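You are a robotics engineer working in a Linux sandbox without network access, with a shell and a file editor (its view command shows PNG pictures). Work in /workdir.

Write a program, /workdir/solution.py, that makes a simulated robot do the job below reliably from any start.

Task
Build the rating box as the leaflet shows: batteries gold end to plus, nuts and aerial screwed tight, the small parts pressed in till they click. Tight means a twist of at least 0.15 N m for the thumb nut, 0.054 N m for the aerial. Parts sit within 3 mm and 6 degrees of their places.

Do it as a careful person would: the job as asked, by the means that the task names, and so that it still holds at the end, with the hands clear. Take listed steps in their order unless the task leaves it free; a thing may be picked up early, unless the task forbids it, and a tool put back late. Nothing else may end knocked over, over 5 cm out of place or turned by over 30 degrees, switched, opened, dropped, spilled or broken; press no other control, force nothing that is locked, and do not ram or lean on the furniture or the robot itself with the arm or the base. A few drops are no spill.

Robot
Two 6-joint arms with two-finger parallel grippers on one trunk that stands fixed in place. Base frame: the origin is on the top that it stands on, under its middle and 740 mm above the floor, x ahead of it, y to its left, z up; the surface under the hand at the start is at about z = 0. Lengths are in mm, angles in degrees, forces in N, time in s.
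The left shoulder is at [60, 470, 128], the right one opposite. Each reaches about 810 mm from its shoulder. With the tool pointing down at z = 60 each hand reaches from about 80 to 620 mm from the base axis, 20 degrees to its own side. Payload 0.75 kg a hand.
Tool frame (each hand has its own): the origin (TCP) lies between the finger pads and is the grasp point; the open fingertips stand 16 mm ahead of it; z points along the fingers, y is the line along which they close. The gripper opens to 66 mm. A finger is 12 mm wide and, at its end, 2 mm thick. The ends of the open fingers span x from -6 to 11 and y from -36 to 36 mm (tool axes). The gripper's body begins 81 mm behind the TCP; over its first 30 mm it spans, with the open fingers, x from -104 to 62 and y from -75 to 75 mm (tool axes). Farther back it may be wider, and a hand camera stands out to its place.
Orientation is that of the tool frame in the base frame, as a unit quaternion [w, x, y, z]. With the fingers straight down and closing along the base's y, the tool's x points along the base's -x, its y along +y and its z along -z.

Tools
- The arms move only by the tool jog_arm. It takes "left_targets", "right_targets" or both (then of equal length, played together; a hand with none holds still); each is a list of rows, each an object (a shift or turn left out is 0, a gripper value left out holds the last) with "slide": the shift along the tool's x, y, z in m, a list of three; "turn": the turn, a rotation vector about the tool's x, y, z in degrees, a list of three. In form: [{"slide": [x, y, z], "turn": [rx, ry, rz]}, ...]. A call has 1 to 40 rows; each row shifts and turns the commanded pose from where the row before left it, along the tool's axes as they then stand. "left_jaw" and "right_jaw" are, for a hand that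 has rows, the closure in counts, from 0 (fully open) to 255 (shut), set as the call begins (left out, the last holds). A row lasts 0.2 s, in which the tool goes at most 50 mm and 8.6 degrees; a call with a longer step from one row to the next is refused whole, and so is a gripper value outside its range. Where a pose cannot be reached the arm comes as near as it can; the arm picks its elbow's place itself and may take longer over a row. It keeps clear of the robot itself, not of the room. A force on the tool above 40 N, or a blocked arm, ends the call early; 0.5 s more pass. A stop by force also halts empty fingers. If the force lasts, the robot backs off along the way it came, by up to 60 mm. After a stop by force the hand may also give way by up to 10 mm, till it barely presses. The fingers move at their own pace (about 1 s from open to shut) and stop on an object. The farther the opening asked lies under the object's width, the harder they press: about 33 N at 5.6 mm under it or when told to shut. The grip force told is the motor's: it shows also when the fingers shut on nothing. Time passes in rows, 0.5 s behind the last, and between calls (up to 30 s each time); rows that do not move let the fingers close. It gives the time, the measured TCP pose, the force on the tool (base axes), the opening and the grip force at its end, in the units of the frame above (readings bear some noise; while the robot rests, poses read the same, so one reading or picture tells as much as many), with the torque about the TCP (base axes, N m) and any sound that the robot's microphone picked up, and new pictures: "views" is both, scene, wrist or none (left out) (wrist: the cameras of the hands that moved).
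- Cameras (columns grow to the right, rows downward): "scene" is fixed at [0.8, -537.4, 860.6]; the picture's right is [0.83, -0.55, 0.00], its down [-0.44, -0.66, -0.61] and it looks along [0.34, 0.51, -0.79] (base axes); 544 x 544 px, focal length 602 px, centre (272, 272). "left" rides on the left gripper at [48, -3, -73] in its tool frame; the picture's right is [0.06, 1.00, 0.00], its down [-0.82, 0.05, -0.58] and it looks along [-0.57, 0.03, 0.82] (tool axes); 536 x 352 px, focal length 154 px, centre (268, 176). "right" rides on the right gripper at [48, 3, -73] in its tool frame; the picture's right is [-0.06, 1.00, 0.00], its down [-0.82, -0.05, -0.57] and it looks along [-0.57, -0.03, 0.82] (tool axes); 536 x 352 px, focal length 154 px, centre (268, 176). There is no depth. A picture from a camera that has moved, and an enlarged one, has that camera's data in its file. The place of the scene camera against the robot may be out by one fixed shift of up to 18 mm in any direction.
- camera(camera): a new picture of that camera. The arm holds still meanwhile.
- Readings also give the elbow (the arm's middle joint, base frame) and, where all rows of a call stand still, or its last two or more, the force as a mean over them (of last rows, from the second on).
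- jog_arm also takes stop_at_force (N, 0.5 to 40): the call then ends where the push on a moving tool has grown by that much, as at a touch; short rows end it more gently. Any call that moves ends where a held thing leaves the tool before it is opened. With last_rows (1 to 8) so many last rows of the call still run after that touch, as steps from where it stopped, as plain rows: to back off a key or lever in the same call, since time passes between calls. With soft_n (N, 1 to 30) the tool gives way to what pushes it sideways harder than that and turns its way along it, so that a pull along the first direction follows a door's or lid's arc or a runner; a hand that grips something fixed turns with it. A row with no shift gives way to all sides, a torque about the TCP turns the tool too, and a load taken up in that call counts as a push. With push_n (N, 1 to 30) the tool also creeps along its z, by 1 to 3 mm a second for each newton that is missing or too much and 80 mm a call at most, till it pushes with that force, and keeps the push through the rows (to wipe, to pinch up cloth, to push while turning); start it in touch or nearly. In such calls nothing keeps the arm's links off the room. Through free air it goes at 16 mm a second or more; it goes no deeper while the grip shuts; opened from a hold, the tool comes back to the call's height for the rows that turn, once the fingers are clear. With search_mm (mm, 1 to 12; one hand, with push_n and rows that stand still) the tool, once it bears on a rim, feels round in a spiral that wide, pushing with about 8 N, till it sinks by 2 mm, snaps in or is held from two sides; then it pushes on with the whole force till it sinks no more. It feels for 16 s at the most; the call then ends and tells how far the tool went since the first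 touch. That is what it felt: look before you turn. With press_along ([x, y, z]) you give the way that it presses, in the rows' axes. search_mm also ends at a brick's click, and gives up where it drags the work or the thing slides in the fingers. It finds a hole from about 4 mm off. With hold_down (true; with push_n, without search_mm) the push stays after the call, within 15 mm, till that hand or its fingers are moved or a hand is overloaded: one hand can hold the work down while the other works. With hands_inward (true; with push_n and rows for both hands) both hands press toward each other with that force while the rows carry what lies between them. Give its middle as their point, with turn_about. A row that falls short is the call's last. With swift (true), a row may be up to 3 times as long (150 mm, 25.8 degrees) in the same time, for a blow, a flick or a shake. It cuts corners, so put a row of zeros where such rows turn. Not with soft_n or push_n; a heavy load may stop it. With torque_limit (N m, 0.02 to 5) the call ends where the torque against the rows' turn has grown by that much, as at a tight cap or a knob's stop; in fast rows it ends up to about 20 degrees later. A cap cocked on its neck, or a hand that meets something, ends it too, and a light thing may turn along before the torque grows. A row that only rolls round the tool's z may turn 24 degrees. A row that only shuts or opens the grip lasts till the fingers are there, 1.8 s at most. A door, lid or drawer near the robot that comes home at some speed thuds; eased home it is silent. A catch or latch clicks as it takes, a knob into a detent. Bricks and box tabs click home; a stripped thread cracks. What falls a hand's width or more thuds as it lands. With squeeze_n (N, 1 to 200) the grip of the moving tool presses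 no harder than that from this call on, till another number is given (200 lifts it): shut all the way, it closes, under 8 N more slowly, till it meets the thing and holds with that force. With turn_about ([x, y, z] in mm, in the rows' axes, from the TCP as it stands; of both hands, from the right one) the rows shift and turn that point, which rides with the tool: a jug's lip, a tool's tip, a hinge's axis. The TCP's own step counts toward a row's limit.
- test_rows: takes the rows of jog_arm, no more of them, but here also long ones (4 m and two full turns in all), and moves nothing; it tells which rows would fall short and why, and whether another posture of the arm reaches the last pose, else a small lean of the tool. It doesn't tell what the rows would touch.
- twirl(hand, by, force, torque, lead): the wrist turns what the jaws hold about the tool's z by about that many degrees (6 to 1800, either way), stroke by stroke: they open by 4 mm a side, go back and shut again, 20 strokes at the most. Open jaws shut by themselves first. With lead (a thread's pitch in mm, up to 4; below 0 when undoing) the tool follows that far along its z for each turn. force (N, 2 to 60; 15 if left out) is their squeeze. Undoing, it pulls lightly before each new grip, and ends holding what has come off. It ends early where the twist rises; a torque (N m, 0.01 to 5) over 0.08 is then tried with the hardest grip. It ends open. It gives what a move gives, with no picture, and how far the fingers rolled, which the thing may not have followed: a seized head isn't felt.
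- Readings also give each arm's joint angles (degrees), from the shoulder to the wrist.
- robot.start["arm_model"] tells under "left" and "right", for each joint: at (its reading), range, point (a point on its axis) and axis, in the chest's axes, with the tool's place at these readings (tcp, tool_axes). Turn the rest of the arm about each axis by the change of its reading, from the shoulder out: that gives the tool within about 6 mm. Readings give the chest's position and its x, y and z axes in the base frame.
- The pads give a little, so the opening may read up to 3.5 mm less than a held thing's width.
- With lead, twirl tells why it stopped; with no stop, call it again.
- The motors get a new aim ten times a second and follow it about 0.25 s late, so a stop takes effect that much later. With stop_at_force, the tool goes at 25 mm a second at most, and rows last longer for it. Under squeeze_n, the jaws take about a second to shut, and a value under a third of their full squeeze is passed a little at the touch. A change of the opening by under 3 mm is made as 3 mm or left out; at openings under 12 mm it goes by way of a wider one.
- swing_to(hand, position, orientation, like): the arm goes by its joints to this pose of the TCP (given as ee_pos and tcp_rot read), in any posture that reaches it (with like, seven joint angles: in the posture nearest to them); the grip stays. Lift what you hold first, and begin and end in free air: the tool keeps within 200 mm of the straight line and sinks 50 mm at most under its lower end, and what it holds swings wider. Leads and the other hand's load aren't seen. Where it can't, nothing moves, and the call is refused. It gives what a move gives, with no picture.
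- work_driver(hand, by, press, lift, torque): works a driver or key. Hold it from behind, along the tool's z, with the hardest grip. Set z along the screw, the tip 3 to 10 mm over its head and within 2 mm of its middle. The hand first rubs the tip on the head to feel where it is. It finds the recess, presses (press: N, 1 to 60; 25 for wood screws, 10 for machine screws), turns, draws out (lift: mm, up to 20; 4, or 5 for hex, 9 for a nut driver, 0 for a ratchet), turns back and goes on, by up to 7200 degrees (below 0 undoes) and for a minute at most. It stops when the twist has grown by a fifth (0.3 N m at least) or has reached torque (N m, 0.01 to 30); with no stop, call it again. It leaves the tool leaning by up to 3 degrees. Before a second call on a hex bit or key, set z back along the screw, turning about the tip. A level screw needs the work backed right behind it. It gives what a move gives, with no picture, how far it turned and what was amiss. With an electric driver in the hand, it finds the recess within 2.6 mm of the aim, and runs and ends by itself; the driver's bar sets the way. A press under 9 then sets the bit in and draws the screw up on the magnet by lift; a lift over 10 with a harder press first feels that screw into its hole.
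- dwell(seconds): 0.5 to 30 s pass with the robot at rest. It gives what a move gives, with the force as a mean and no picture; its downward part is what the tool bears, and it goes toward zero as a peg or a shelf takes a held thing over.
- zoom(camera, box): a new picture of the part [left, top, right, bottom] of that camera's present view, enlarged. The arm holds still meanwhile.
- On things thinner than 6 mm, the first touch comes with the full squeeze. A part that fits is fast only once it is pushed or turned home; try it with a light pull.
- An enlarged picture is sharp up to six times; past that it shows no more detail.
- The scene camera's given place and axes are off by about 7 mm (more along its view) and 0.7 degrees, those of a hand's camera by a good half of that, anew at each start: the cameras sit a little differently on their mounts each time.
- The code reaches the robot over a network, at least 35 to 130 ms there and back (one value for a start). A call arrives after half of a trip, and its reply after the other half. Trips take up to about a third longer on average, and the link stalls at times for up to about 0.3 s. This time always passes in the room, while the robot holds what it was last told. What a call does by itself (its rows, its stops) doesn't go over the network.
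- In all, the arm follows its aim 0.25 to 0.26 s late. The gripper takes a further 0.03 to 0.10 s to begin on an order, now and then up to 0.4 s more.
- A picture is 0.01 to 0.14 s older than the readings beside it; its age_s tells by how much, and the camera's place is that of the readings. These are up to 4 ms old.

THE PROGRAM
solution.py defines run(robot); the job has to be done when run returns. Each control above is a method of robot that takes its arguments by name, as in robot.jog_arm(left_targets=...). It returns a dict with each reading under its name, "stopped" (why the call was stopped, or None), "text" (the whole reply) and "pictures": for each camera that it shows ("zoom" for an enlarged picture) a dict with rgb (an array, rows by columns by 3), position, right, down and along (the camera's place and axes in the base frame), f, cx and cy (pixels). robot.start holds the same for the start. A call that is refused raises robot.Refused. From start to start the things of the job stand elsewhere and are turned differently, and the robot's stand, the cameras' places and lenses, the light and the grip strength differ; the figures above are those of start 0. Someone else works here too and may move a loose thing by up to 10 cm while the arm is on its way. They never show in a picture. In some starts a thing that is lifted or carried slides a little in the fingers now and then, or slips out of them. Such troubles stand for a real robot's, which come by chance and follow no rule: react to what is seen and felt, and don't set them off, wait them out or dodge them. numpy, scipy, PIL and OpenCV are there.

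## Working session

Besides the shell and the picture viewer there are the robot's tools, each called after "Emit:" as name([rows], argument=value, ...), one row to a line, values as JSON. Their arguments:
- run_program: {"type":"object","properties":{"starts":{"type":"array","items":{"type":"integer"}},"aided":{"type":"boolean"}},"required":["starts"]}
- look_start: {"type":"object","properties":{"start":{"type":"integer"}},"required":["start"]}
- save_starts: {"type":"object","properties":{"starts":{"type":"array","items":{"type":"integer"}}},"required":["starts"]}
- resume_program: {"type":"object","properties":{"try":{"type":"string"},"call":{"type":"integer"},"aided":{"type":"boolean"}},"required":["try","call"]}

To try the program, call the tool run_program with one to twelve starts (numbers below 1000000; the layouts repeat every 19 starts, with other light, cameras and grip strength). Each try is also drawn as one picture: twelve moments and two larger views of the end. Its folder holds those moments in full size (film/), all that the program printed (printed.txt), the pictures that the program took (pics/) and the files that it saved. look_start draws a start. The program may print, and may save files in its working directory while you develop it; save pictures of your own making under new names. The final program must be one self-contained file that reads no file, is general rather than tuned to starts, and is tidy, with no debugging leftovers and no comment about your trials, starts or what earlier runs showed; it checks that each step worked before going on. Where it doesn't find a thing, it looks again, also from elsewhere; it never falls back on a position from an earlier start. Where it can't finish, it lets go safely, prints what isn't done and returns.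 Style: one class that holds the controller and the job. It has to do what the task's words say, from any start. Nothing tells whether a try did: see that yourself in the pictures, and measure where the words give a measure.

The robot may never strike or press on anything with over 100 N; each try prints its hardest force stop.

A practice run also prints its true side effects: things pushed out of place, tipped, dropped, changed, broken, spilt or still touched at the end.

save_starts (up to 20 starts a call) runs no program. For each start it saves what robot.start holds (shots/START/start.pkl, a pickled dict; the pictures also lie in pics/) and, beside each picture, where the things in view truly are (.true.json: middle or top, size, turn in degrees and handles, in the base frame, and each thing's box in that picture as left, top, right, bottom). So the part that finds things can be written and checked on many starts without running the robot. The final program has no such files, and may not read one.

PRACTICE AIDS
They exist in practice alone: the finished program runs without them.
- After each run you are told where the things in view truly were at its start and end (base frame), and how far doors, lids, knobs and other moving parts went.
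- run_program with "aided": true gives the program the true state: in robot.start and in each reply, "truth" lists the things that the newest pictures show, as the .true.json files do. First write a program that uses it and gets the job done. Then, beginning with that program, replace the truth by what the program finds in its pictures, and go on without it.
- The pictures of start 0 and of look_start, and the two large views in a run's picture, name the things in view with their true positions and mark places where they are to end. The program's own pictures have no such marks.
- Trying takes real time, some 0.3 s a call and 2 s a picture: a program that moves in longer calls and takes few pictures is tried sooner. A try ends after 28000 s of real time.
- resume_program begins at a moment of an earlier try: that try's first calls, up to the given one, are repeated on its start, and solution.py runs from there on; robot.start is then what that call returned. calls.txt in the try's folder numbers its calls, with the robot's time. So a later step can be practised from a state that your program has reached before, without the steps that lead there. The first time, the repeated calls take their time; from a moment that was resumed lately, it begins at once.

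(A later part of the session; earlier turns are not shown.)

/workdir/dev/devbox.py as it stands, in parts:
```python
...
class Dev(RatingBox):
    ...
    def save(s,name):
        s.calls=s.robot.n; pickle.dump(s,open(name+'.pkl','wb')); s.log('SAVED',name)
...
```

Emit:
run_program(starts=[77,78,79,80,81,82,83,84,85,86,87,88], aided=false)

```text
start 77: the program ran to its end; ended at 1689 s after 758 calls; force stops 0; side effects: none; picture: runs/064_start77/film.png
truly, at the start (base frame, mm): rating box chassis middle [321.0, -67.0, 33.0], turned -92.0 degrees; circuit board middle [206.0, 241.0, 22.0], turned -110.0 degrees; rating box hood middle [423.0, -17.0, 28.0], turned -92.0 degrees; battery middle [361.0, 235.0, 15.0], turned -116.0 degrees; battery middle [406.0, 213.0, 15.0], turned -116.0 degrees; radio module middle [489.0, 126.0, 8.0], turned -164.0 degrees; buzzer middle [241.0, 7.0, 8.0], turned 63.0 degrees; thumb nut middle [87.0, -34.0, 9.0], turned -54.0 degrees; thumb nut middle [178.0, 0.0, 9.0], turned -150.0 degrees; red push button middle [247.0, -376.0, 12.0], turned 155.0 degrees; orange push button middle [189.0, -159.0, 12.0], turned 32.0 degrees; yellow push button middle [204.0, -102.0, 12.0], turned 133.0 degrees; green push button middle [348.0, -508.0, 12.0], turned 175.0 degrees; blue push button middle [468.0, -226.0, 12.0], turned -8.0 degrees; volume knob middle [418.0, -228.0, 9.0], turned -152.0 degrees; lamp lens middle [276.0, -475.0, 10.0], turned 166.0 degrees
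truly, at the end (base frame, mm): rating box chassis middle [316.0, -68.0, 33.0], turned -93.0 degrees; rating box hood middle [316.0, -69.0, 37.0], turned -93.0 degrees; battery middle [319.0, -25.0, 21.0], turned -94.0 degrees; battery middle [322.0, 39.0, 21.0], turned -93.0 degrees; radio module middle [314.0, -105.0, 31.0], turned -95.0 degrees; thumb nut middle [308.0, -220.0, 62.0], turned -44.0 degrees; thumb nut middle [325.0, 83.0, 62.0], turned 98.0 degrees; red push button middle [324.0, 5.0, 54.0], turned 98.0 degrees; orange push button middle [322.0, -30.0, 54.0], turned 26.0 degrees; yellow push button middle [320.0, -65.0, 54.0], turned 128.0 degrees; green push button middle [318.0, -100.0, 54.0], turned -114.0 degrees; blue push button middle [317.0, -135.0, 54.0], turned -85.0 degrees; volume knob middle [326.0, 44.0, 62.0], turned -91.0 degrees; lamp lens middle [315.0, -167.0, 58.0], turned -94.0 degrees; aerial middle [314.0, -191.0, 90.0], turned 56.0 degrees; aerial holder middle [213.0, -294.0, 6.0], turned -100.0 degrees
The rating box is built.

start 78: the program ran to its end; ended at 2039 s after 927 calls; force stops 0; side effects: none; picture: runs/064_start78/film.png
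truly, at the start (base frame, mm): rating box chassis middle [296.0, 46.0, 33.0], turned 90.0 degrees; circuit board middle [232.0, 347.0, 22.0], turned -108.0 degrees; rating box hood middle [393.0, 8.0, 28.0], turned 89.0 degrees; battery middle [373.0, 258.0, 15.0], turned -94.0 degrees; battery middle [423.0, 255.0, 15.0], turned -94.0 degrees; radio module middle [356.0, 328.0, 8.0], turned 180.0 degrees; buzzer middle [468.0, 161.0, 8.0], turned 106.0 degrees; thumb nut middle [134.0, -181.0, 9.0], turned -107.0 degrees; thumb nut middle [282.0, -194.0, 9.0], turned -138.0 degrees; red push button middle [337.0, -233.0, 12.0], turned 146.0 degrees; orange push button middle [92.0, -297.0, 12.0], turned 159.0 degrees; yellow push button middle [410.0, -228.0, 12.0], turned 18.0 degrees; green push button middle [196.0, 2.0, 12.0], turned -51.0 degrees; blue push button middle [503.0, -268.0, 12.0], turned 147.0 degrees; volume knob middle [312.0, -350.0, 9.0], turned 124.0 degrees; lamp lens middle [226.0, -312.0, 10.0], turned 95.0 degrees
truly, at the end (base frame, mm): rating box chassis middle [293.0, 47.0, 33.0], turned 90.0 degrees; circuit board middle [294.0, 107.0, 24.0], turned 90.0 degrees; rating box hood middle [293.0, 47.0, 37.0], turned 90.0 degrees; battery middle [293.0, -61.0, 21.0], turned 90.0 degrees; radio module middle [294.0, 83.0, 31.0], turned 89.0 degrees; buzzer middle [294.0, 135.0, 31.0], turned -156.0 degrees; thumb nut middle [294.0, 199.0, 62.0], turned -178.0 degrees; thumb nut middle [293.0, -105.0, 62.0], turned -162.0 degrees; red push button middle [289.0, -27.0, 54.0], turned 161.0 degrees; orange push button middle [289.0, 8.0, 54.0], turned 1.0 degrees; yellow push button middle [289.0, 43.0, 54.0], turned 60.0 degrees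; green push button middle [289.0, 78.0, 54.0], turned -53.0 degrees; blue push button middle [289.0, 113.0, 54.0], turned -156.0 degrees; volume knob middle [289.0, -66.0, 62.0], turned 154.0 degrees; lamp lens middle [289.0, 145.0, 58.0], turned 176.0 degrees; aerial middle [290.0, 169.0, 90.0], turned 120.0 degrees
buzzer: the left hand has come down on something
hood: a pose is out of reach
orange: the orange is nowhere to be seen
orange: the orange is nowhere to be seen
The rating box is built.

start 79: the program ran to its end; ended at 1968 s after 838 calls; force stops 0; side effects: none; picture: runs/064_start79/film.png
truly, at the start (base frame, mm): rating box chassis middle [315.0, 88.0, 33.0], turned -88.0 degrees; circuit board middle [178.0, 341.0, 22.0], turned -75.0 degrees; rating box hood middle [408.0, -7.0, 28.0], turned -92.0 degrees; battery middle [430.0, 322.0, 15.0], turned -77.0 degrees; battery middle [479.0, 334.0, 15.0], turned -77.0 degrees; radio module middle [266.0, 311.0, 8.0], turned 0.0 degrees; buzzer middle [258.0, -146.0, 8.0], turned -137.0 degrees; thumb nut middle [310.0, -130.0, 9.0], turned 48.0 degrees; thumb nut middle [160.0, 122.0, 9.0], turned 67.0 degrees; red push button middle [140.0, -239.0, 12.0], turned -126.0 degrees; orange push button middle [473.0, -240.0, 12.0], turned 63.0 degrees; yellow push button middle [385.0, -293.0, 12.0], turned 105.0 degrees; green push button middle [220.0, 68.0, 12.0], turned -22.0 degrees; blue push button middle [135.0, -46.0, 12.0], turned 28.0 degrees; volume knob middle [133.0, -169.0, 9.0], turned -47.0 degrees; lamp lens middle [149.0, 61.0, 10.0], turned 150.0 degrees
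truly, at the end (base frame, mm): rating box chassis middle [314.0, 87.0, 33.0], turned -88.0 degrees; rating box hood middle [313.0, 88.0, 37.0], turned -88.0 degrees; battery middle [309.0, 195.0, 21.0], turned -87.0 degrees; battery middle [312.0, 131.0, 22.0], turned -87.0 degrees; radio module middle [315.0, 50.0, 31.0], turned 92.0 degrees; buzzer middle [316.0, -1.0, 31.0], turned -114.0 degrees; thumb nut middle [320.0, -65.0, 62.0], turned -6.0 degrees; thumb nut middle [308.0, 239.0, 62.0], turned 20.0 degrees; red push button middle [314.0, 162.0, 54.0], turned 152.0 degrees; orange push button middle [316.0, 127.0, 54.0], turned 154.0 degrees; yellow push button middle [317.0, 92.0, 54.0], turned 88.0 degrees; green push button middle [318.0, 57.0, 54.0], turned -7.0 degrees; blue push button middle [320.0, 22.0, 54.0], turned 30.0 degrees; volume knob middle [313.0, 201.0, 62.0], turned -46.0 degrees; lamp lens middle [321.0, -10.0, 58.0], turned -43.0 degrees; aerial middle [322.0, -34.0, 90.0], turned 173.0 degrees
hood: the hood slipped out of the fingers
The rating box is built.

start 80: the program ran to its end; ended at 95 s after 62 calls; force stops 0; side effects: none; picture: runs/064_start80/film.png
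truly, at the start (base frame, mm): rating box chassis middle [241.0, -2.0, 33.0], turned -88.0 degrees; circuit board middle [174.0, 294.0, 22.0], turned -122.0 degrees; rating box hood middle [397.0, -5.0, 28.0], turned -93.0 degrees; battery middle [286.0, 302.0, 15.0], turned -114.0 degrees; battery middle [331.0, 282.0, 15.0], turned -114.0 degrees; radio module middle [117.0, -35.0, 8.0], turned -144.0 degrees; buzzer middle [423.0, 261.0, 8.0], turned -76.0 degrees; thumb nut middle [47.0, 130.0, 9.0], turned 24.0 degrees; thumb nut middle [66.0, -76.0, 9.0], turned -93.0 degrees; red push button middle [224.0, -254.0, 12.0], turned 176.0 degrees; orange push button middle [386.0, -254.0, 12.0], turned -131.0 degrees; yellow push button middle [7.0, -115.0, 12.0], turned 88.0 degrees; green push button middle [161.0, -349.0, 12.0], turned -29.0 degrees; blue push button middle [250.0, -361.0, 12.0], turned -5.0 degrees; lamp lens middle [342.0, -34.0, 10.0], turned 6.0 degrees; aerial middle [89.0, -187.0, 42.0], turned 156.0 degrees
truly, at the end (base frame, mm): rating box chassis middle [241.0, -2.0, 33.0], turned -88.0 degrees; circuit board middle [174.0, 294.0, 22.0], turned -122.0 degrees; rating box hood middle [397.0, -5.0, 28.0], turned -93.0 degrees; battery middle [286.0, 302.0, 15.0], turned -114.0 degrees; battery middle [331.0, 282.0, 15.0], turned -114.0 degrees; radio module middle [117.0, -35.0, 8.0], turned -144.0 degrees; buzzer middle [423.0, 261.0, 8.0], turned -76.0 degrees; thumb nut middle [47.0, 130.0, 9.0], turned 24.0 degrees; thumb nut middle [66.0, -76.0, 9.0], turned -93.0 degrees; red push button middle [224.0, -254.0, 12.0], turned 176.0 degrees; orange push button middle [386.0, -254.0, 12.0], turned -131.0 degrees; yellow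 push button middle [7.0, -115.0, 12.0], turned 88.0 degrees; green push button middle [161.0, -349.0, 12.0], turned -29.0 degrees; blue push button middle [250.0, -361.0, 12.0], turned -5.0 degrees; lamp lens middle [342.0, -34.0, 10.0], turned 6.0 degrees; aerial middle [89.0, -187.0, 42.0], turned 156.0 degrees
Giving up: the chassis or the hood is nowhere to be seen
Not fitted: hood, board, battery, battery, radio, buzzer, nut, nut, red, orange, yellow, green, blue, knob, lens, aerial.

start 81: the program ran to its end; ended at 1702 s after 752 calls; force stops 0; side effects: none; picture: runs/064_start81/film.png
truly, at the start (base frame, mm): rating box chassis middle [340.0, -39.0, 33.0], turned -90.0 degrees; circuit board middle [148.0, 224.0, 22.0], turned -124.0 degrees; rating box hood middle [440.0, -80.0, 28.0], turned -90.0 degrees; battery middle [349.0, 230.0, 15.0], turned -94.0 degrees; battery middle [399.0, 227.0, 15.0], turned -94.0 degrees; radio module middle [220.0, -37.0, 8.0], turned 165.0 degrees; buzzer middle [328.0, 163.0, 8.0], turned -149.0 degrees; thumb nut middle [272.0, -309.0, 9.0], turned -178.0 degrees; thumb nut middle [215.0, -150.0, 9.0], turned 7.0 degrees; red push button middle [457.0, -400.0, 12.0], turned 101.0 degrees; yellow push button middle [440.0, -312.0, 12.0], turned 131.0 degrees; green push button middle [277.0, -438.0, 12.0], turned -136.0 degrees; blue push button middle [454.0, -471.0, 12.0], turned 11.0 degrees; volume knob middle [359.0, -387.0, 9.0], turned -159.0 degrees; lamp lens middle [156.0, -61.0, 10.0], turned -112.0 degrees; aerial middle [128.0, -255.0, 42.0], turned 166.0 degrees
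truly, at the end (base frame, mm): rating box chassis middle [334.0, -39.0, 33.0], turned -91.0 degrees; circuit board middle [333.0, -99.0, 24.0], turned -91.0 degrees; rating box hood middle [334.0, -39.0, 37.0], turned -91.0 degrees; battery middle [336.0, 69.0, 21.0], turned -91.0 degrees; radio module middle [334.0, -75.0, 31.0], turned -91.0 degrees; buzzer middle [332.0, -127.0, 31.0], turned -119.0 degrees; thumb nut middle [331.0, -191.0, 62.0], turned 164.0 degrees; thumb nut middle [337.0, 113.0, 62.0], turned 6.0 degrees; red push button middle [339.0, 34.0, 54.0], turned 150.0 degrees; orange push button middle [339.0, -1.0, 54.0], turned 138.0 degrees; yellow push button middle [338.0, -35.0, 54.0], turned 156.0 degrees; green push button middle [337.0, -70.0, 54.0], turned -55.0 degrees; blue push button middle [336.0, -105.0, 54.0], turned 85.0 degrees; volume knob middle [340.0, 73.0, 62.0], turned -177.0 degrees; lamp lens middle [335.0, -137.0, 58.0], turned -143.0 degrees; aerial middle [335.0, -161.0, 90.0], turned 20.0 degrees
nut: the nut slipped out of the fingers
The rating box is built.

start 82: the program ran to its end; ended at 2193 s after 905 calls; force stops 0; side effects: none; picture: runs/064_start82/film.png
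truly, at the start (base frame, mm): rating box chassis middle [211.0, 63.0, 33.0], turned 96.0 degrees; circuit board middle [34.0, 296.0, 22.0], turned -67.0 degrees; rating box hood middle [331.0, 32.0, 28.0], turned -93.0 degrees; battery middle [242.0, 342.0, 15.0], turned -107.0 degrees; battery middle [290.0, 327.0, 15.0], turned -107.0 degrees; radio module middle [113.0, 66.0, 8.0], turned -152.0 degrees; buzzer middle [360.0, 285.0, 8.0], turned 86.0 degrees; thumb nut middle [77.0, -72.0, 9.0], turned 113.0 degrees; thumb nut middle [84.0, -5.0, 9.0], turned -18.0 degrees; red push button middle [213.0, -243.0, 12.0], turned 68.0 degrees; orange push button middle [301.0, -370.0, 12.0], turned 64.0 degrees; yellow push button middle [290.0, -171.0, 12.0], turned -10.0 degrees; green push button middle [135.0, -305.0, 12.0], turned 79.0 degrees; blue push button middle [78.0, -289.0, 12.0], turned -47.0 degrees; volume knob middle [261.0, -294.0, 9.0], turned 140.0 degrees; lamp lens middle [372.0, -216.0, 10.0], turned -147.0 degrees
truly, at the end (base frame, mm): rating box chassis middle [211.0, 62.0, 33.0], turned 96.0 degrees; rating box hood middle [211.0, 63.0, 37.0], turned 96.0 degrees; battery middle [215.0, 19.0, 21.0], turned 95.0 degrees; battery middle [222.0, -45.0, 21.0], turned 95.0 degrees; buzzer middle [202.0, 150.0, 31.0], turned 89.0 degrees; thumb nut middle [227.0, -89.0, 62.0], turned 87.0 degrees; thumb nut middle [195.0, 213.0, 62.0], turned 151.0 degrees; red push button middle [215.0, -11.0, 54.0], turned 74.0 degrees; orange push button middle [211.0, 23.0, 54.0], turned 137.0 degrees; yellow push button middle [207.0, 58.0, 54.0], turned 38.0 degrees; green push button middle [204.0, 93.0, 54.0], turned -33.0 degrees; blue push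 button middle [200.0, 128.0, 54.0], turned 97.0 degrees; volume knob middle [219.0, -50.0, 62.0], turned 167.0 degrees; lamp lens middle [197.0, 160.0, 58.0], turned -118.0 degrees; aerial middle [194.0, 183.0, 90.0], turned -78.0 degrees; cell cradle middle [264.0, 335.0, 5.0], turned -107.0 degrees
radio: the radio would not go in
aerial: the aerial slipped out of the fingers
The rating box is built.

start 83: the program ran to its end; ended at 1630 s after 729 calls; force stops 0; side effects: none; picture: runs/064_start83/film.png
truly, at the start (base frame, mm): rating box chassis middle [346.0, 82.0, 33.0], turned -96.0 degrees; circuit board middle [307.0, 442.0, 22.0], turned -93.0 degrees; rating box hood middle [479.0, 155.0, 28.0], turned 92.0 degrees; battery middle [369.0, 382.0, 15.0], turned -87.0 degrees; battery middle [419.0, 384.0, 15.0], turned -87.0 degrees; radio module middle [91.0, 264.0, 8.0], turned -21.0 degrees; buzzer middle [418.0, 486.0, 8.0], turned 154.0 degrees; thumb nut middle [164.0, 205.0, 9.0], turned -56.0 degrees; thumb nut middle [428.0, -171.0, 9.0], turned -111.0 degrees; red push button middle [295.0, -329.0, 12.0], turned 81.0 degrees; orange push button middle [488.0, -170.0, 12.0], turned 125.0 degrees; yellow push button middle [475.0, -80.0, 12.0], turned -115.0 degrees; green push button middle [332.0, -214.0, 12.0], turned -81.0 degrees; blue push button middle [239.0, 139.0, 12.0], turned -123.0 degrees; volume knob middle [242.0, -224.0, 9.0], turned -116.0 degrees; lamp lens middle [230.0, -8.0, 10.0], turned 21.0 degrees
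truly, at the end (base frame, mm): rating box chassis middle [344.0, 83.0, 33.0], turned -96.0 degrees; circuit board middle [338.0, 24.0, 24.0], turned -96.0 degrees; rating box hood middle [345.0, 83.0, 37.0], turned -96.0 degrees; battery middle [356.0, 190.0, 21.0], turned -96.0 degrees; buzzer middle [335.0, -4.0, 31.0], turned 85.0 degrees; thumb nut middle [360.0, 234.0, 62.0], turned -55.0 degrees; thumb nut middle [329.0, -68.0, 62.0], turned -124.0 degrees; red push button middle [356.0, 156.0, 54.0], turned 5.0 degrees; orange push button middle [353.0, 121.0, 54.0], turned -144.0 degrees; yellow push button middle [349.0, 86.0, 54.0], turned -95.0 degrees; green push button middle [345.0, 51.0, 54.0], turned -12.0 degrees; blue push button middle [342.0, 17.0, 54.0], turned -147.0 degrees; volume knob middle [360.0, 195.0, 62.0], turned -71.0 degrees; lamp lens middle [338.0, -15.0, 58.0], turned 77.0 degrees; aerial middle [336.0, -39.0, 90.0], turned -2.0 degrees; board rest middle [307.0, 442.0, 9.0], turned -93.0 degrees
The rating box is built.

start 84: the program ran to its end; ended at 1670 s after 706 calls; force stops 0; side effects: none; picture: runs/064_start84/film.png
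truly, at the start (base frame, mm): rating box chassis middle [327.0, -10.0, 33.0], turned -89.0 degrees; circuit board middle [170.0, 259.0, 22.0], turned -69.0 degrees; rating box hood middle [447.0, -172.0, 28.0], turned -77.0 degrees; battery middle [356.0, 240.0, 15.0], turned -89.0 degrees; battery middle [406.0, 241.0, 15.0], turned -89.0 degrees; radio module middle [175.0, -135.0, 8.0], turned -90.0 degrees; buzzer middle [283.0, 233.0, 8.0], turned 122.0 degrees; thumb nut middle [146.0, 53.0, 9.0], turned -60.0 degrees; thumb nut middle [477.0, 122.0, 9.0], turned -56.0 degrees; red push button middle [129.0, -174.0, 12.0], turned 89.0 degrees; orange push button middle [274.0, -366.0, 12.0], turned 65.0 degrees; green push button middle [44.0, -280.0, 12.0], turned 150.0 degrees; blue push button middle [202.0, -49.0, 12.0], turned -36.0 degrees; volume knob middle [428.0, 115.0, 9.0], turned 54.0 degrees; lamp lens middle [86.0, -140.0, 10.0], turned 64.0 degrees; aerial middle [241.0, -297.0, 42.0], turned 159.0 degrees
truly, at the end (base frame, mm): rating box chassis middle [325.0, -9.0, 33.0], turned -89.0 degrees; rating box hood middle [325.0, -10.0, 37.0], turned -89.0 degrees; battery middle [323.0, 98.0, 21.0], turned -89.0 degrees; battery middle [324.0, 34.0, 21.0], turned -89.0 degrees; buzzer middle [328.0, -97.0, 31.0], turned 49.0 degrees; thumb nut middle [329.0, -161.0, 62.0], turned -169.0 degrees; thumb nut middle [322.0, 142.0, 62.0], turned 21.0 degrees; red push button middle [327.0, 64.0, 54.0], turned 17.0 degrees; orange push button middle [328.0, 29.0, 54.0], turned 21.0 degrees; yellow push button middle [329.0, -6.0, 54.0], turned -130.0 degrees; green push button middle [330.0, -41.0, 54.0], turned -6.0 degrees; blue push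 button middle [330.0, -76.0, 54.0], turned -41.0 degrees; volume knob middle [327.0, 103.0, 62.0], turned -9.0 degrees; lamp lens middle [331.0, -108.0, 58.0], turned -153.0 degrees; aerial middle [332.0, -132.0, 90.0], turned 61.0 degrees; aerial holder middle [249.0, -273.0, 6.0], turned -112.0 degrees
The rating box is built.

start 85: the program ran to its end; ended at 1629 s after 744 calls; force stops 0; side effects: none; picture: runs/064_start85/film.png
truly, at the start (base frame, mm): rating box chassis middle [315.0, -30.0, 33.0], turned -90.0 degrees; circuit board middle [248.0, 297.0, 22.0], turned -91.0 degrees; rating box hood middle [422.0, 10.0, 28.0], turned -81.0 degrees; battery middle [318.0, 273.0, 15.0], turned -107.0 degrees; battery middle [366.0, 258.0, 15.0], turned -107.0 degrees; radio module middle [452.0, 258.0, 8.0], turned -52.0 degrees; buzzer middle [157.0, -21.0, 8.0], turned 96.0 degrees; thumb nut middle [287.0, -236.0, 9.0], turned 155.0 degrees; thumb nut middle [242.0, -33.0, 9.0], turned 56.0 degrees; red push button middle [144.0, -131.0, 12.0], turned 128.0 degrees; orange push button middle [436.0, -230.0, 12.0], turned -8.0 degrees; yellow push button middle [294.0, -285.0, 12.0], turned 68.0 degrees; green push button middle [98.0, -254.0, 12.0], turned -55.0 degrees; blue push button middle [469.0, -368.0, 12.0], turned -57.0 degrees; volume knob middle [356.0, -443.0, 9.0], turned 169.0 degrees; lamp lens middle [218.0, -84.0, 10.0], turned -2.0 degrees
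truly, at the end (base frame, mm): rating box chassis middle [314.0, -31.0, 33.0], turned -90.0 degrees; circuit board middle [314.0, -92.0, 24.0], turned -90.0 degrees; rating box hood middle [314.0, -31.0, 37.0], turned -90.0 degrees; battery middle [314.0, 13.0, 21.0], turned -90.0 degrees; battery middle [314.0, 77.0, 21.0], turned -90.0 degrees; thumb nut middle [314.0, -183.0, 62.0], turned 6.0 degrees; thumb nut middle [314.0, 121.0, 62.0], turned -19.0 degrees; red push button middle [318.0, 43.0, 54.0], turned 114.0 degrees; orange push button middle [318.0, 8.0, 54.0], turned 37.0 degrees; yellow push button middle [318.0, -27.0, 54.0], turned 113.0 degrees; green push button middle [318.0, -62.0, 54.0], turned -7.0 degrees; blue push button middle [318.0, -97.0, 54.0], turned 2.0 degrees; volume knob middle [318.0, 82.0, 62.0], turned -72.0 degrees; lamp lens middle [318.0, -129.0, 58.0], turned 151.0 degrees; aerial middle [318.0, -153.0, 90.0], turned 16.0 degrees; board rest middle [248.0, 297.0, 9.0], turned -91.0 degrees
nut: the nut slipped out of the fingers
nut: the nut slipped out of the fingers
lens: the right hand missed the lens
The rating box is built.

start 86: the program ran to its end; ended at 1827 s after 778 calls; force stops 0; side effects: none; picture: runs/064_start86/film.png
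truly, at the start (base frame, mm): rating box chassis middle [360.0, -35.0, 33.0], turned -95.0 degrees; circuit board middle [228.0, 239.0, 22.0], turned -108.0 degrees; rating box hood middle [511.0, -85.0, 28.0], turned -89.0 degrees; battery middle [389.0, 202.0, 15.0], turned -59.0 degrees; battery middle [432.0, 228.0, 15.0], turned -59.0 degrees; radio module middle [525.0, 114.0, 8.0], turned -43.0 degrees; buzzer middle [235.0, -88.0, 8.0], turned 102.0 degrees; thumb nut middle [191.0, -180.0, 9.0], turned 117.0 degrees; thumb nut middle [263.0, -149.0, 9.0], turned -154.0 degrees; red push button middle [122.0, -274.0, 12.0], turned -114.0 degrees; orange push button middle [321.0, -445.0, 12.0], turned -177.0 degrees; yellow push button middle [498.0, -367.0, 12.0], turned 129.0 degrees; green push button middle [275.0, -391.0, 12.0], turned 45.0 degrees; blue push button middle [555.0, -402.0, 12.0], turned -106.0 degrees; volume knob middle [253.0, -340.0, 9.0], turned -153.0 degrees; lamp lens middle [381.0, -384.0, 10.0], turned -159.0 degrees
truly, at the end (base frame, mm): rating box chassis middle [358.0, -36.0, 33.0], turned -95.0 degrees; circuit board middle [352.0, -97.0, 24.0], turned -95.0 degrees; rating box hood middle [358.0, -36.0, 37.0], turned -95.0 degrees; battery middle [367.0, 71.0, 21.0], turned -95.0 degrees; radio module middle [354.0, -72.0, 31.0], turned -95.0 degrees; buzzer middle [350.0, -125.0, 31.0], turned 104.0 degrees; thumb nut middle [345.0, -188.0, 62.0], turned -49.0 degrees; thumb nut middle [371.0, 115.0, 62.0], turned -101.0 degrees; red push button middle [369.0, 37.0, 54.0], turned -24.0 degrees; orange push button middle [366.0, 3.0, 54.0], turned 177.0 degrees; yellow push button middle [363.0, -32.0, 54.0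], turned -176.0 degrees; green push button middle [360.0, -67.0, 54.0], turned 134.0 degrees; blue push button middle [357.0, -102.0, 54.0], turned -49.0 degrees; volume knob middle [372.0, 76.0, 62.0], turned 128.0 degrees; lamp lens middle [354.0, -134.0, 58.0], turned 139.0 degrees; aerial middle [352.0, -158.0, 90.0], turned 42.0 degrees
The rating box is built.

start 87: the program ran to its end; ended at 1868 s after 800 calls; force stops 0; side effects: none; picture: runs/064_start87/film.png
truly, at the start (base frame, mm): rating box chassis middle [311.0, -77.0, 33.0], turned -92.0 degrees; circuit board middle [135.0, 97.0, 22.0], turned -105.0 degrees; rating box hood middle [440.0, -80.0, 28.0], turned -90.0 degrees; battery middle [350.0, 158.0, 15.0], turned -100.0 degrees; battery middle [399.0, 149.0, 15.0], turned -100.0 degrees; radio module middle [196.0, -64.0, 8.0], turned -127.0 degrees; buzzer middle [192.0, 256.0, 8.0], turned 149.0 degrees; thumb nut middle [385.0, 39.0, 9.0], turned -64.0 degrees; thumb nut middle [311.0, -388.0, 9.0], turned 63.0 degrees; red push button middle [346.0, -316.0, 12.0], turned -64.0 degrees; orange push button middle [571.0, -345.0, 12.0], turned -116.0 degrees; yellow push button middle [424.0, -387.0, 12.0], turned -123.0 degrees; green push button middle [269.0, -498.0, 12.0], turned 176.0 degrees; blue push button middle [212.0, -184.0, 12.0], turned 95.0 degrees; volume knob middle [217.0, -446.0, 9.0], turned -30.0 degrees; lamp lens middle [119.0, -230.0, 10.0], turned 79.0 degrees
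truly, at the end (base frame, mm): rating box chassis middle [308.0, -78.0, 33.0], turned -93.0 degrees; rating box hood middle [307.0, -79.0, 37.0], turned -93.0 degrees; battery middle [313.0, 29.0, 22.0], turned -93.0 degrees; battery middle [310.0, -35.0, 22.0], turned -93.0 degrees; radio module middle [305.0, -113.0, 31.0], turned -93.0 degrees; buzzer middle [303.0, -166.0, 31.0], turned -143.0 degrees; thumb nut middle [315.0, 73.0, 62.0], turned -173.0 degrees; thumb nut middle [300.0, -230.0, 62.0], turned 41.0 degrees; red push button middle [315.0, -5.0, 54.0], turned 10.0 degrees; orange push button middle [313.0, -40.0, 54.0], turned -59.0 degrees; yellow push button middle [311.0, -75.0, 54.0], turned -68.0 degrees; green push button middle [310.0, -110.0, 54.0], turned -89.0 degrees; blue push button middle [308.0, -145.0, 54.0], turned 152.0 degrees; volume knob middle [317.0, 34.0, 62.0], turned -65.0 degrees; lamp lens middle [306.0, -177.0, 58.0], turned -10.0 degrees; aerial middle [305.0, -201.0, 90.0], turned 81.0 degrees
green: the green slipped out of the fingers
The rating box is built.

start 88: the program ran to its end; ended at 1703 s after 713 calls; force stops 0; side effects: none; picture: runs/064_start88/film.png
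truly, at the start (base frame, mm): rating box chassis middle [354.0, 19.0, 33.0], turned -94.0 degrees; circuit board middle [182.0, 265.0, 22.0], turned -107.0 degrees; rating box hood middle [459.0, 57.0, 28.0], turned -89.0 degrees; battery middle [372.0, 340.0, 15.0], turned -104.0 degrees; battery middle [420.0, 328.0, 15.0], turned -104.0 degrees; radio module middle [323.0, 267.0, 8.0], turned 176.0 degrees; buzzer middle [208.0, 403.0, 8.0], turned -110.0 degrees; thumb nut middle [170.0, 57.0, 9.0], turned 75.0 degrees; thumb nut middle [243.0, 43.0, 9.0], turned -140.0 degrees; red push button middle [197.0, -128.0, 12.0], turned -40.0 degrees; orange push button middle [534.0, -307.0, 12.0], turned -98.0 degrees; yellow push button middle [452.0, -301.0, 12.0], turned -165.0 degrees; green push button middle [428.0, -200.0, 12.0], turned 46.0 degrees; blue push button middle [310.0, -309.0, 12.0], turned -169.0 degrees; volume knob middle [238.0, -338.0, 9.0], turned 46.0 degrees; lamp lens middle [246.0, -2.0, 10.0], turned 5.0 degrees
truly, at the end (base frame, mm): rating box chassis middle [352.0, 18.0, 33.0], turned -95.0 degrees; circuit board middle [347.0, -42.0, 24.0], turned -95.0 degrees; rating box hood middle [351.0, 19.0, 37.0], turned -95.0 degrees; battery middle [355.0, 62.0, 21.0], turned -95.0 degrees; battery middle [360.0, 126.0, 21.0], turned -95.0 degrees; radio module middle [349.0, -18.0, 31.0], turned 85.0 degrees; buzzer middle [345.0, -70.0, 31.0], turned 8.0 degrees; thumb nut middle [339.0, -133.0, 62.0], turned -85.0 degrees; thumb nut middle [364.0, 170.0, 62.0], turned -159.0 degrees; red push button middle [361.0, 92.0, 54.0], turned -45.0 degrees; orange push button middle [358.0, 57.0, 54.0], turned -43.0 degrees; yellow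 push button middle [356.0, 22.0, 54.0], turned -124.0 degrees; green push button middle [353.0, -12.0, 54.0], turned 74.0 degrees; blue push button middle [350.0, -47.0, 54.0], turned -128.0 degrees; volume knob middle [365.0, 131.0, 62.0], turned -35.0 degrees; lamp lens middle [347.0, -79.0, 58.0], turned 140.0 degrees
The rating box is built.
```

```bash
cd /workdir; ls runs/064_start80 runs/064_start80/pics | head -80; python - <<'E'
from PIL import Image
import glob
fs=sorted(glob.glob('runs/064_start80/pics/*.png'))
print(len(fs))
fs=[f for f in fs if 'scene' not in f][:]
ims=[Image.open(f) for f in fs]
print([ (f.split('/')[-1]) for f in fs])
sel=[i for i in ims][-24:]
W,H=357,235
M=Image.new('RGB',(W*4,H*6))
for k,i in enumerate(sel): M.paste(i.resize((W,H)),((k%4)*W,(k//4)*H))
M.save('v/a.png')
E
```

```text
runs/064_start80:
calls.txt
film
film.png
pics
printed.txt
solution.py

runs/064_start80/pics:
000_left.json
000_left.png
000_right.json
000_right.png
000_scene.json
000_scene.png
003_zoom.json
003_zoom.png
006_zoom.json
006_zoom.png
009_zoom.json
009_zoom.png
012_zoom.json
012_zoom.png
014_zoom.json
014_zoom.png
017_zoom.json
017_zoom.png
019_zoom.json
019_zoom.png
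022_zoom.json
022_zoom.png
024_zoom.json
024_zoom.png
026_zoom.json
026_zoom.png
030_zoom.json
030_zoom.png
032_zoom.json
032_zoom.png
035_zoom.json
035_zoom.png
037_zoom.json
037_zoom.png
039_zoom.json
039_zoom.png
042_zoom.json
042_zoom.png
046_zoom.json
046_zoom.png
048_zoom.json
048_zoom.png
051_zoom.json
051_zoom.png
053_zoom.json
053_zoom.png
056_zoom.json
056_zoom.png
059_zoom.json
059_zoom.png
063_zoom.json
063_zoom.png
065_zoom.json
065_zoom.png
068_zoom.json
068_zoom.png
070_zoom.json
070_zoom.png
072_zoom.json
072_zoom.png
075_zoom.json
075_zoom.png
31
['000_left.png', '000_right.png', '003_zoom.png', '006_zoom.png', '009_zoom.png', '012_zoom.png', '014_zoom.png', '017_zoom.png', '019_zoom.png', '022_zoom.png', '024_zoom.png', '026_zoom.png', '030_zoom.png', '032_zoom.png', '035_zoom.png', '037_zoom.png', '039_zoom.png', '042_zoom.png', '046_zoom.png', '048_zoom.png', '051_zoom.png', '053_zoom.png', '056_zoom.png', '059_zoom.png', '063_zoom.png', '065_zoom.png', '068_zoom.png', '070_zoom.png', '072_zoom.png', '075_zoom.png']
```

View /workdir/v/a.png

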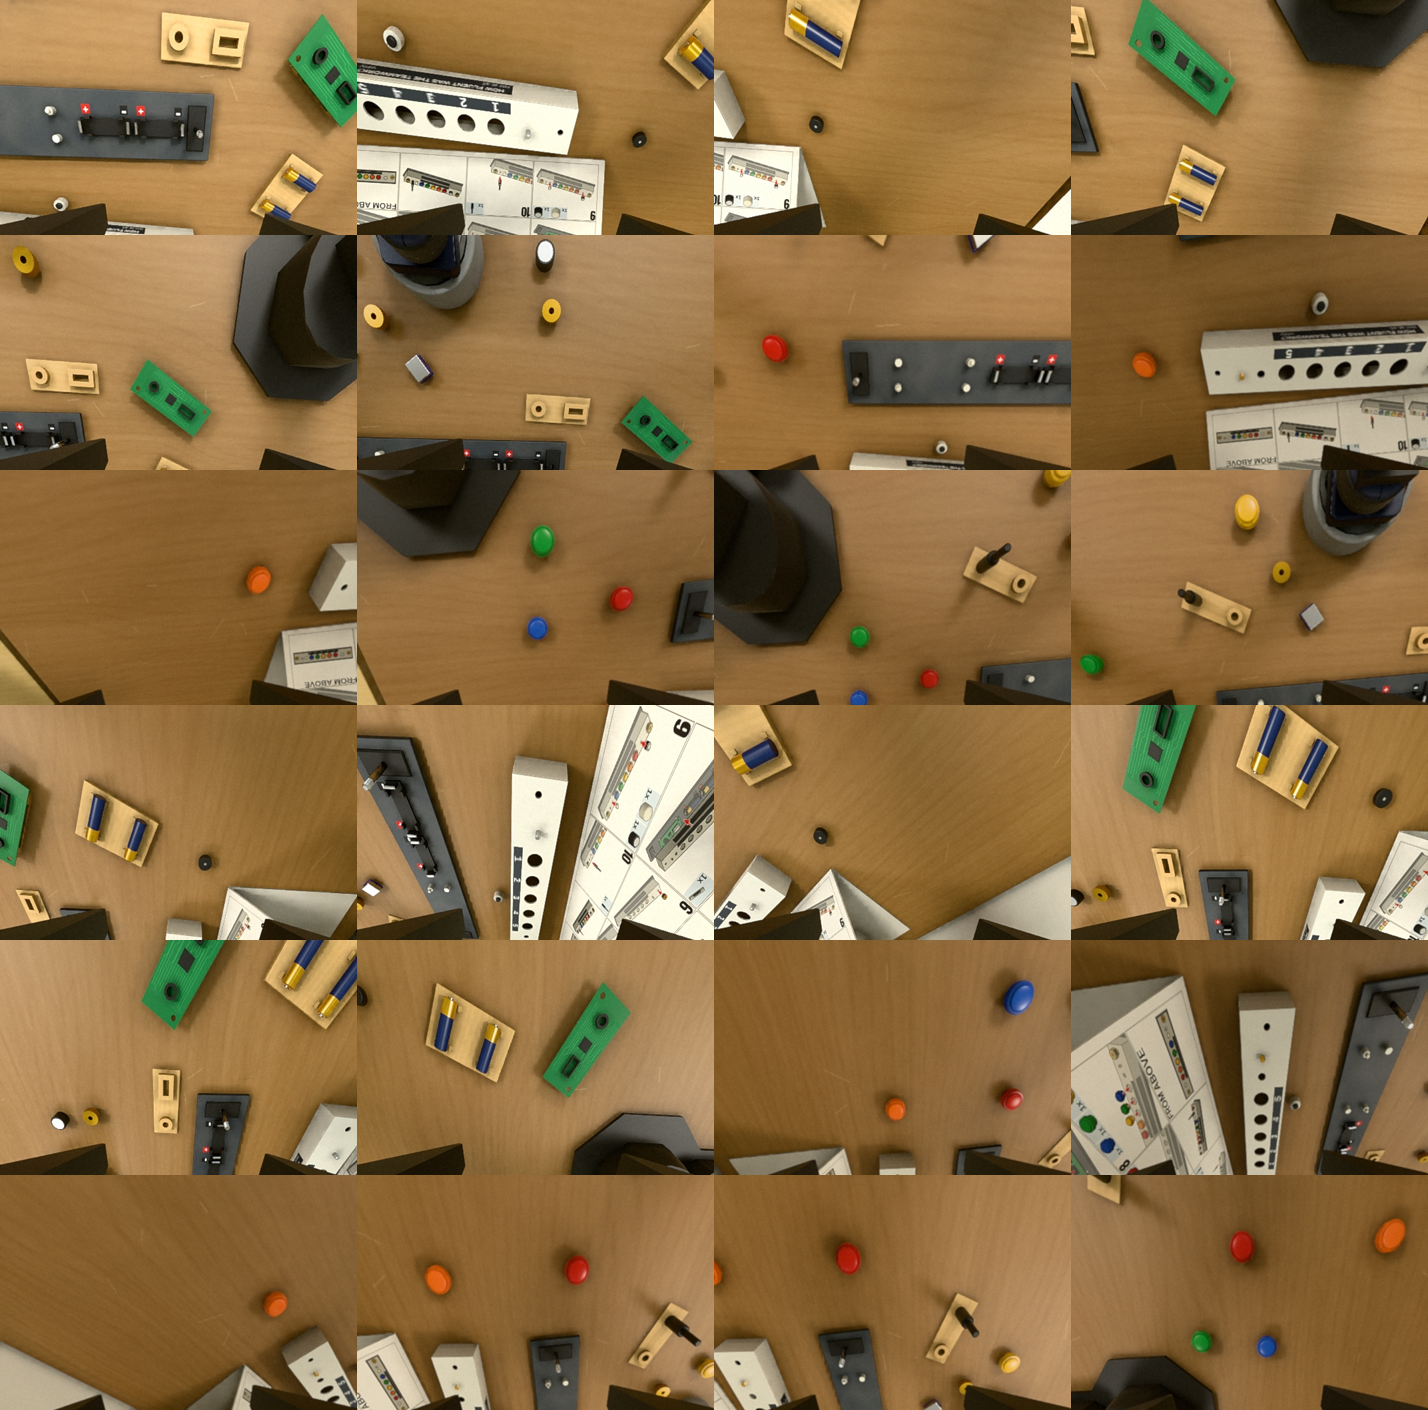

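```bash
cd /workdir; cat dev/replay.py; head -c 900 runs/064_start80/calls.txt; cat runs/064_start80/pics/014_zoom.json; cat harness.py | head -40; ls dev
```

```text
"""offline: replays a run's replies from a checkpoint on"""
import sys; sys.path[:0]=['/workdir/dev','/workdir']
from devbox import *
from harness import read
import glob
class Fake:
    Refused=KeyError
    def __init__(s,run,n):
        s.C=read(f'/workdir/runs/{run}/calls.pkl')
        try: s.off=int(open(f'/workdir/runs/{run}/offset').read())
        except Exception: s.off=0
        s.n=n; s.t=0
        P=sorted((int(os.path.basename(f).split('_')[0]),f) for f in glob.glob(f'/workdir/runs/{run}/pics/*.png') if 'scene' not in f and '/000_' not in f)
        idx=[i for i,(a,k,r) in enumerate(s.C) if a in('zoom','camera') and k['camera']!='scene']
        s.P=dict(zip(idx[::-1],[f for _,f in P][::-1]))
    def __getattr__(s,name):
        def call(**k):
            s.n+=1; a,kk,r=s.C[s.n-s.off]; assert a==name,(s.n,a,name); r=dict(r)
            if s.n-s.off in s.P: r['pictures']={c:dict(d,rgb=np.array(Image.open(s.P[s.n-s.off]).convert('RGB'))) for c,d in r['pictures'].items()}
            return r
        return call
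def load(run,name):
    b=pickle.load(open(f'/workdir/runs/{run}/{name}.pkl','rb')); b.robot=Fake(run,b.calls); os.makedirs('/tmp/rp',exist_ok=True); os.chdir('/tmp/rp')
    b.log=lambda *a:print(*a); b.save=lambda *a:None
    return refresh(b)
1 2.5 s jog_arm
2 4.3 s jog_arm
3 4.4 s zoom
4 6.4 s jog_arm
5 6.5 s zoom
6 9.1 s jog_arm
7 10.9 s jog_arm
8 11.0 s zoom
9 12.8 s jog_arm
10 12.9 s zoom
11 15.5 s jog_arm
12 15.6 s zoom
13 17.9 s jog_arm
14 17.9 s zoom
15 21.7 s jog_arm
16 21.8 s zoom
17 23.9 s jog_arm
18 24.0 s zoom
19 25.8 s jog_arm
20 25.9 s zoom
21 28.2 s jog_arm
22 28.3 s zoom
23 31.4 s jog_arm
24 33.9 s jog_arm
25 34.0 s zoom
26 36.1 s jog_arm
27 36.2 s zoom
28 39.9 s jog_arm
29 40.0 s zoom
30 42.2 s jog_arm
31 42.3 s zoom
32 44.2 s jog_arm
33 44.4 s zoom
34 46.3 s jog_arm
35 46.4 s zoom
36 49.4 s jog_arm
37 52.5 s jog_arm
38 52.6 s zoom
39 54.4 s jog_arm
40 54.5 s zoom
41 58.4 s jog_arm
42 58.5 s zoom
43 61.5 s jog_arm
44 61.6 s zoom
45 63.9 s jog_arm
46 64.0 s zoom
47 69.6 s jog_arm
48 69.7 s zoom
49 72.8 s jog_arm
50 75.9 s jog_arm
51 76.0 s zoom
52 77.8 s jog_arm
53 77.9 s zoom
54 81.7 s jog_arm
55 81.8 s zoom
{"position": [202.8, 114.4, 335.2], "right": [-0.0578, 0.9983, 0.0086], "down": [0.822, 0.0426, 0.5679], "along": [0.5666, 0.0399, -0.823], "f": 341.9, "cx": 268.0, "cy": 392.1, "age_s": 0.127}"""dev only: logs every call"""
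import pickle, time, numpy as np
np.set_printoptions(precision=2,suppress=True,linewidth=170)
class Log:
    def __init__(s,robot,path='calls.pkl'):
        s._r=robot; s.Refused=robot.Refused; s.start=robot.start; s.n=0; s.f=open(path,'wb'); s.t=0
        pickle.dump(('start',{},{k:v for k,v in robot.start.items() if k!='pictures'}),s.f)
    def __getattr__(s,name):
        def call(**k):
            s.n+=1; t=time.time(); r=getattr(s._r,name)(**k); s.t+=time.time()-t
            pickle.dump((name,k,{a:({c:{e:f for e,f in d.items() if e!='rgb'} for c,d in b.items()} if a=='pictures' else b) for a,b in r.items()}),s.f); s.f.flush()
            return r
        return call
def read(path):
    out=[]
    with open(path,'rb') as f:
        while True:
            try: out.append(pickle.load(f))
            except EOFError: return out
__pycache__
bench.py
calls.py
cb.py
cg.py
cm.py
data.py
devbox.py
dims.py
ed.py
fing.pkl
fing.py
fing2.pkl
fing2.py
gk.py
gz.py
ho.py
lf.py
mp.py
mt.py
ov.py
pl.py
pl2.py
pl3.py
pv.py
replay.py
sc.py
sl.py
st.py
stiff.py
sv.py
sv2.py
sv3.pkl
sv3.py
t.py
why.py
wr.py
wr2.py
```

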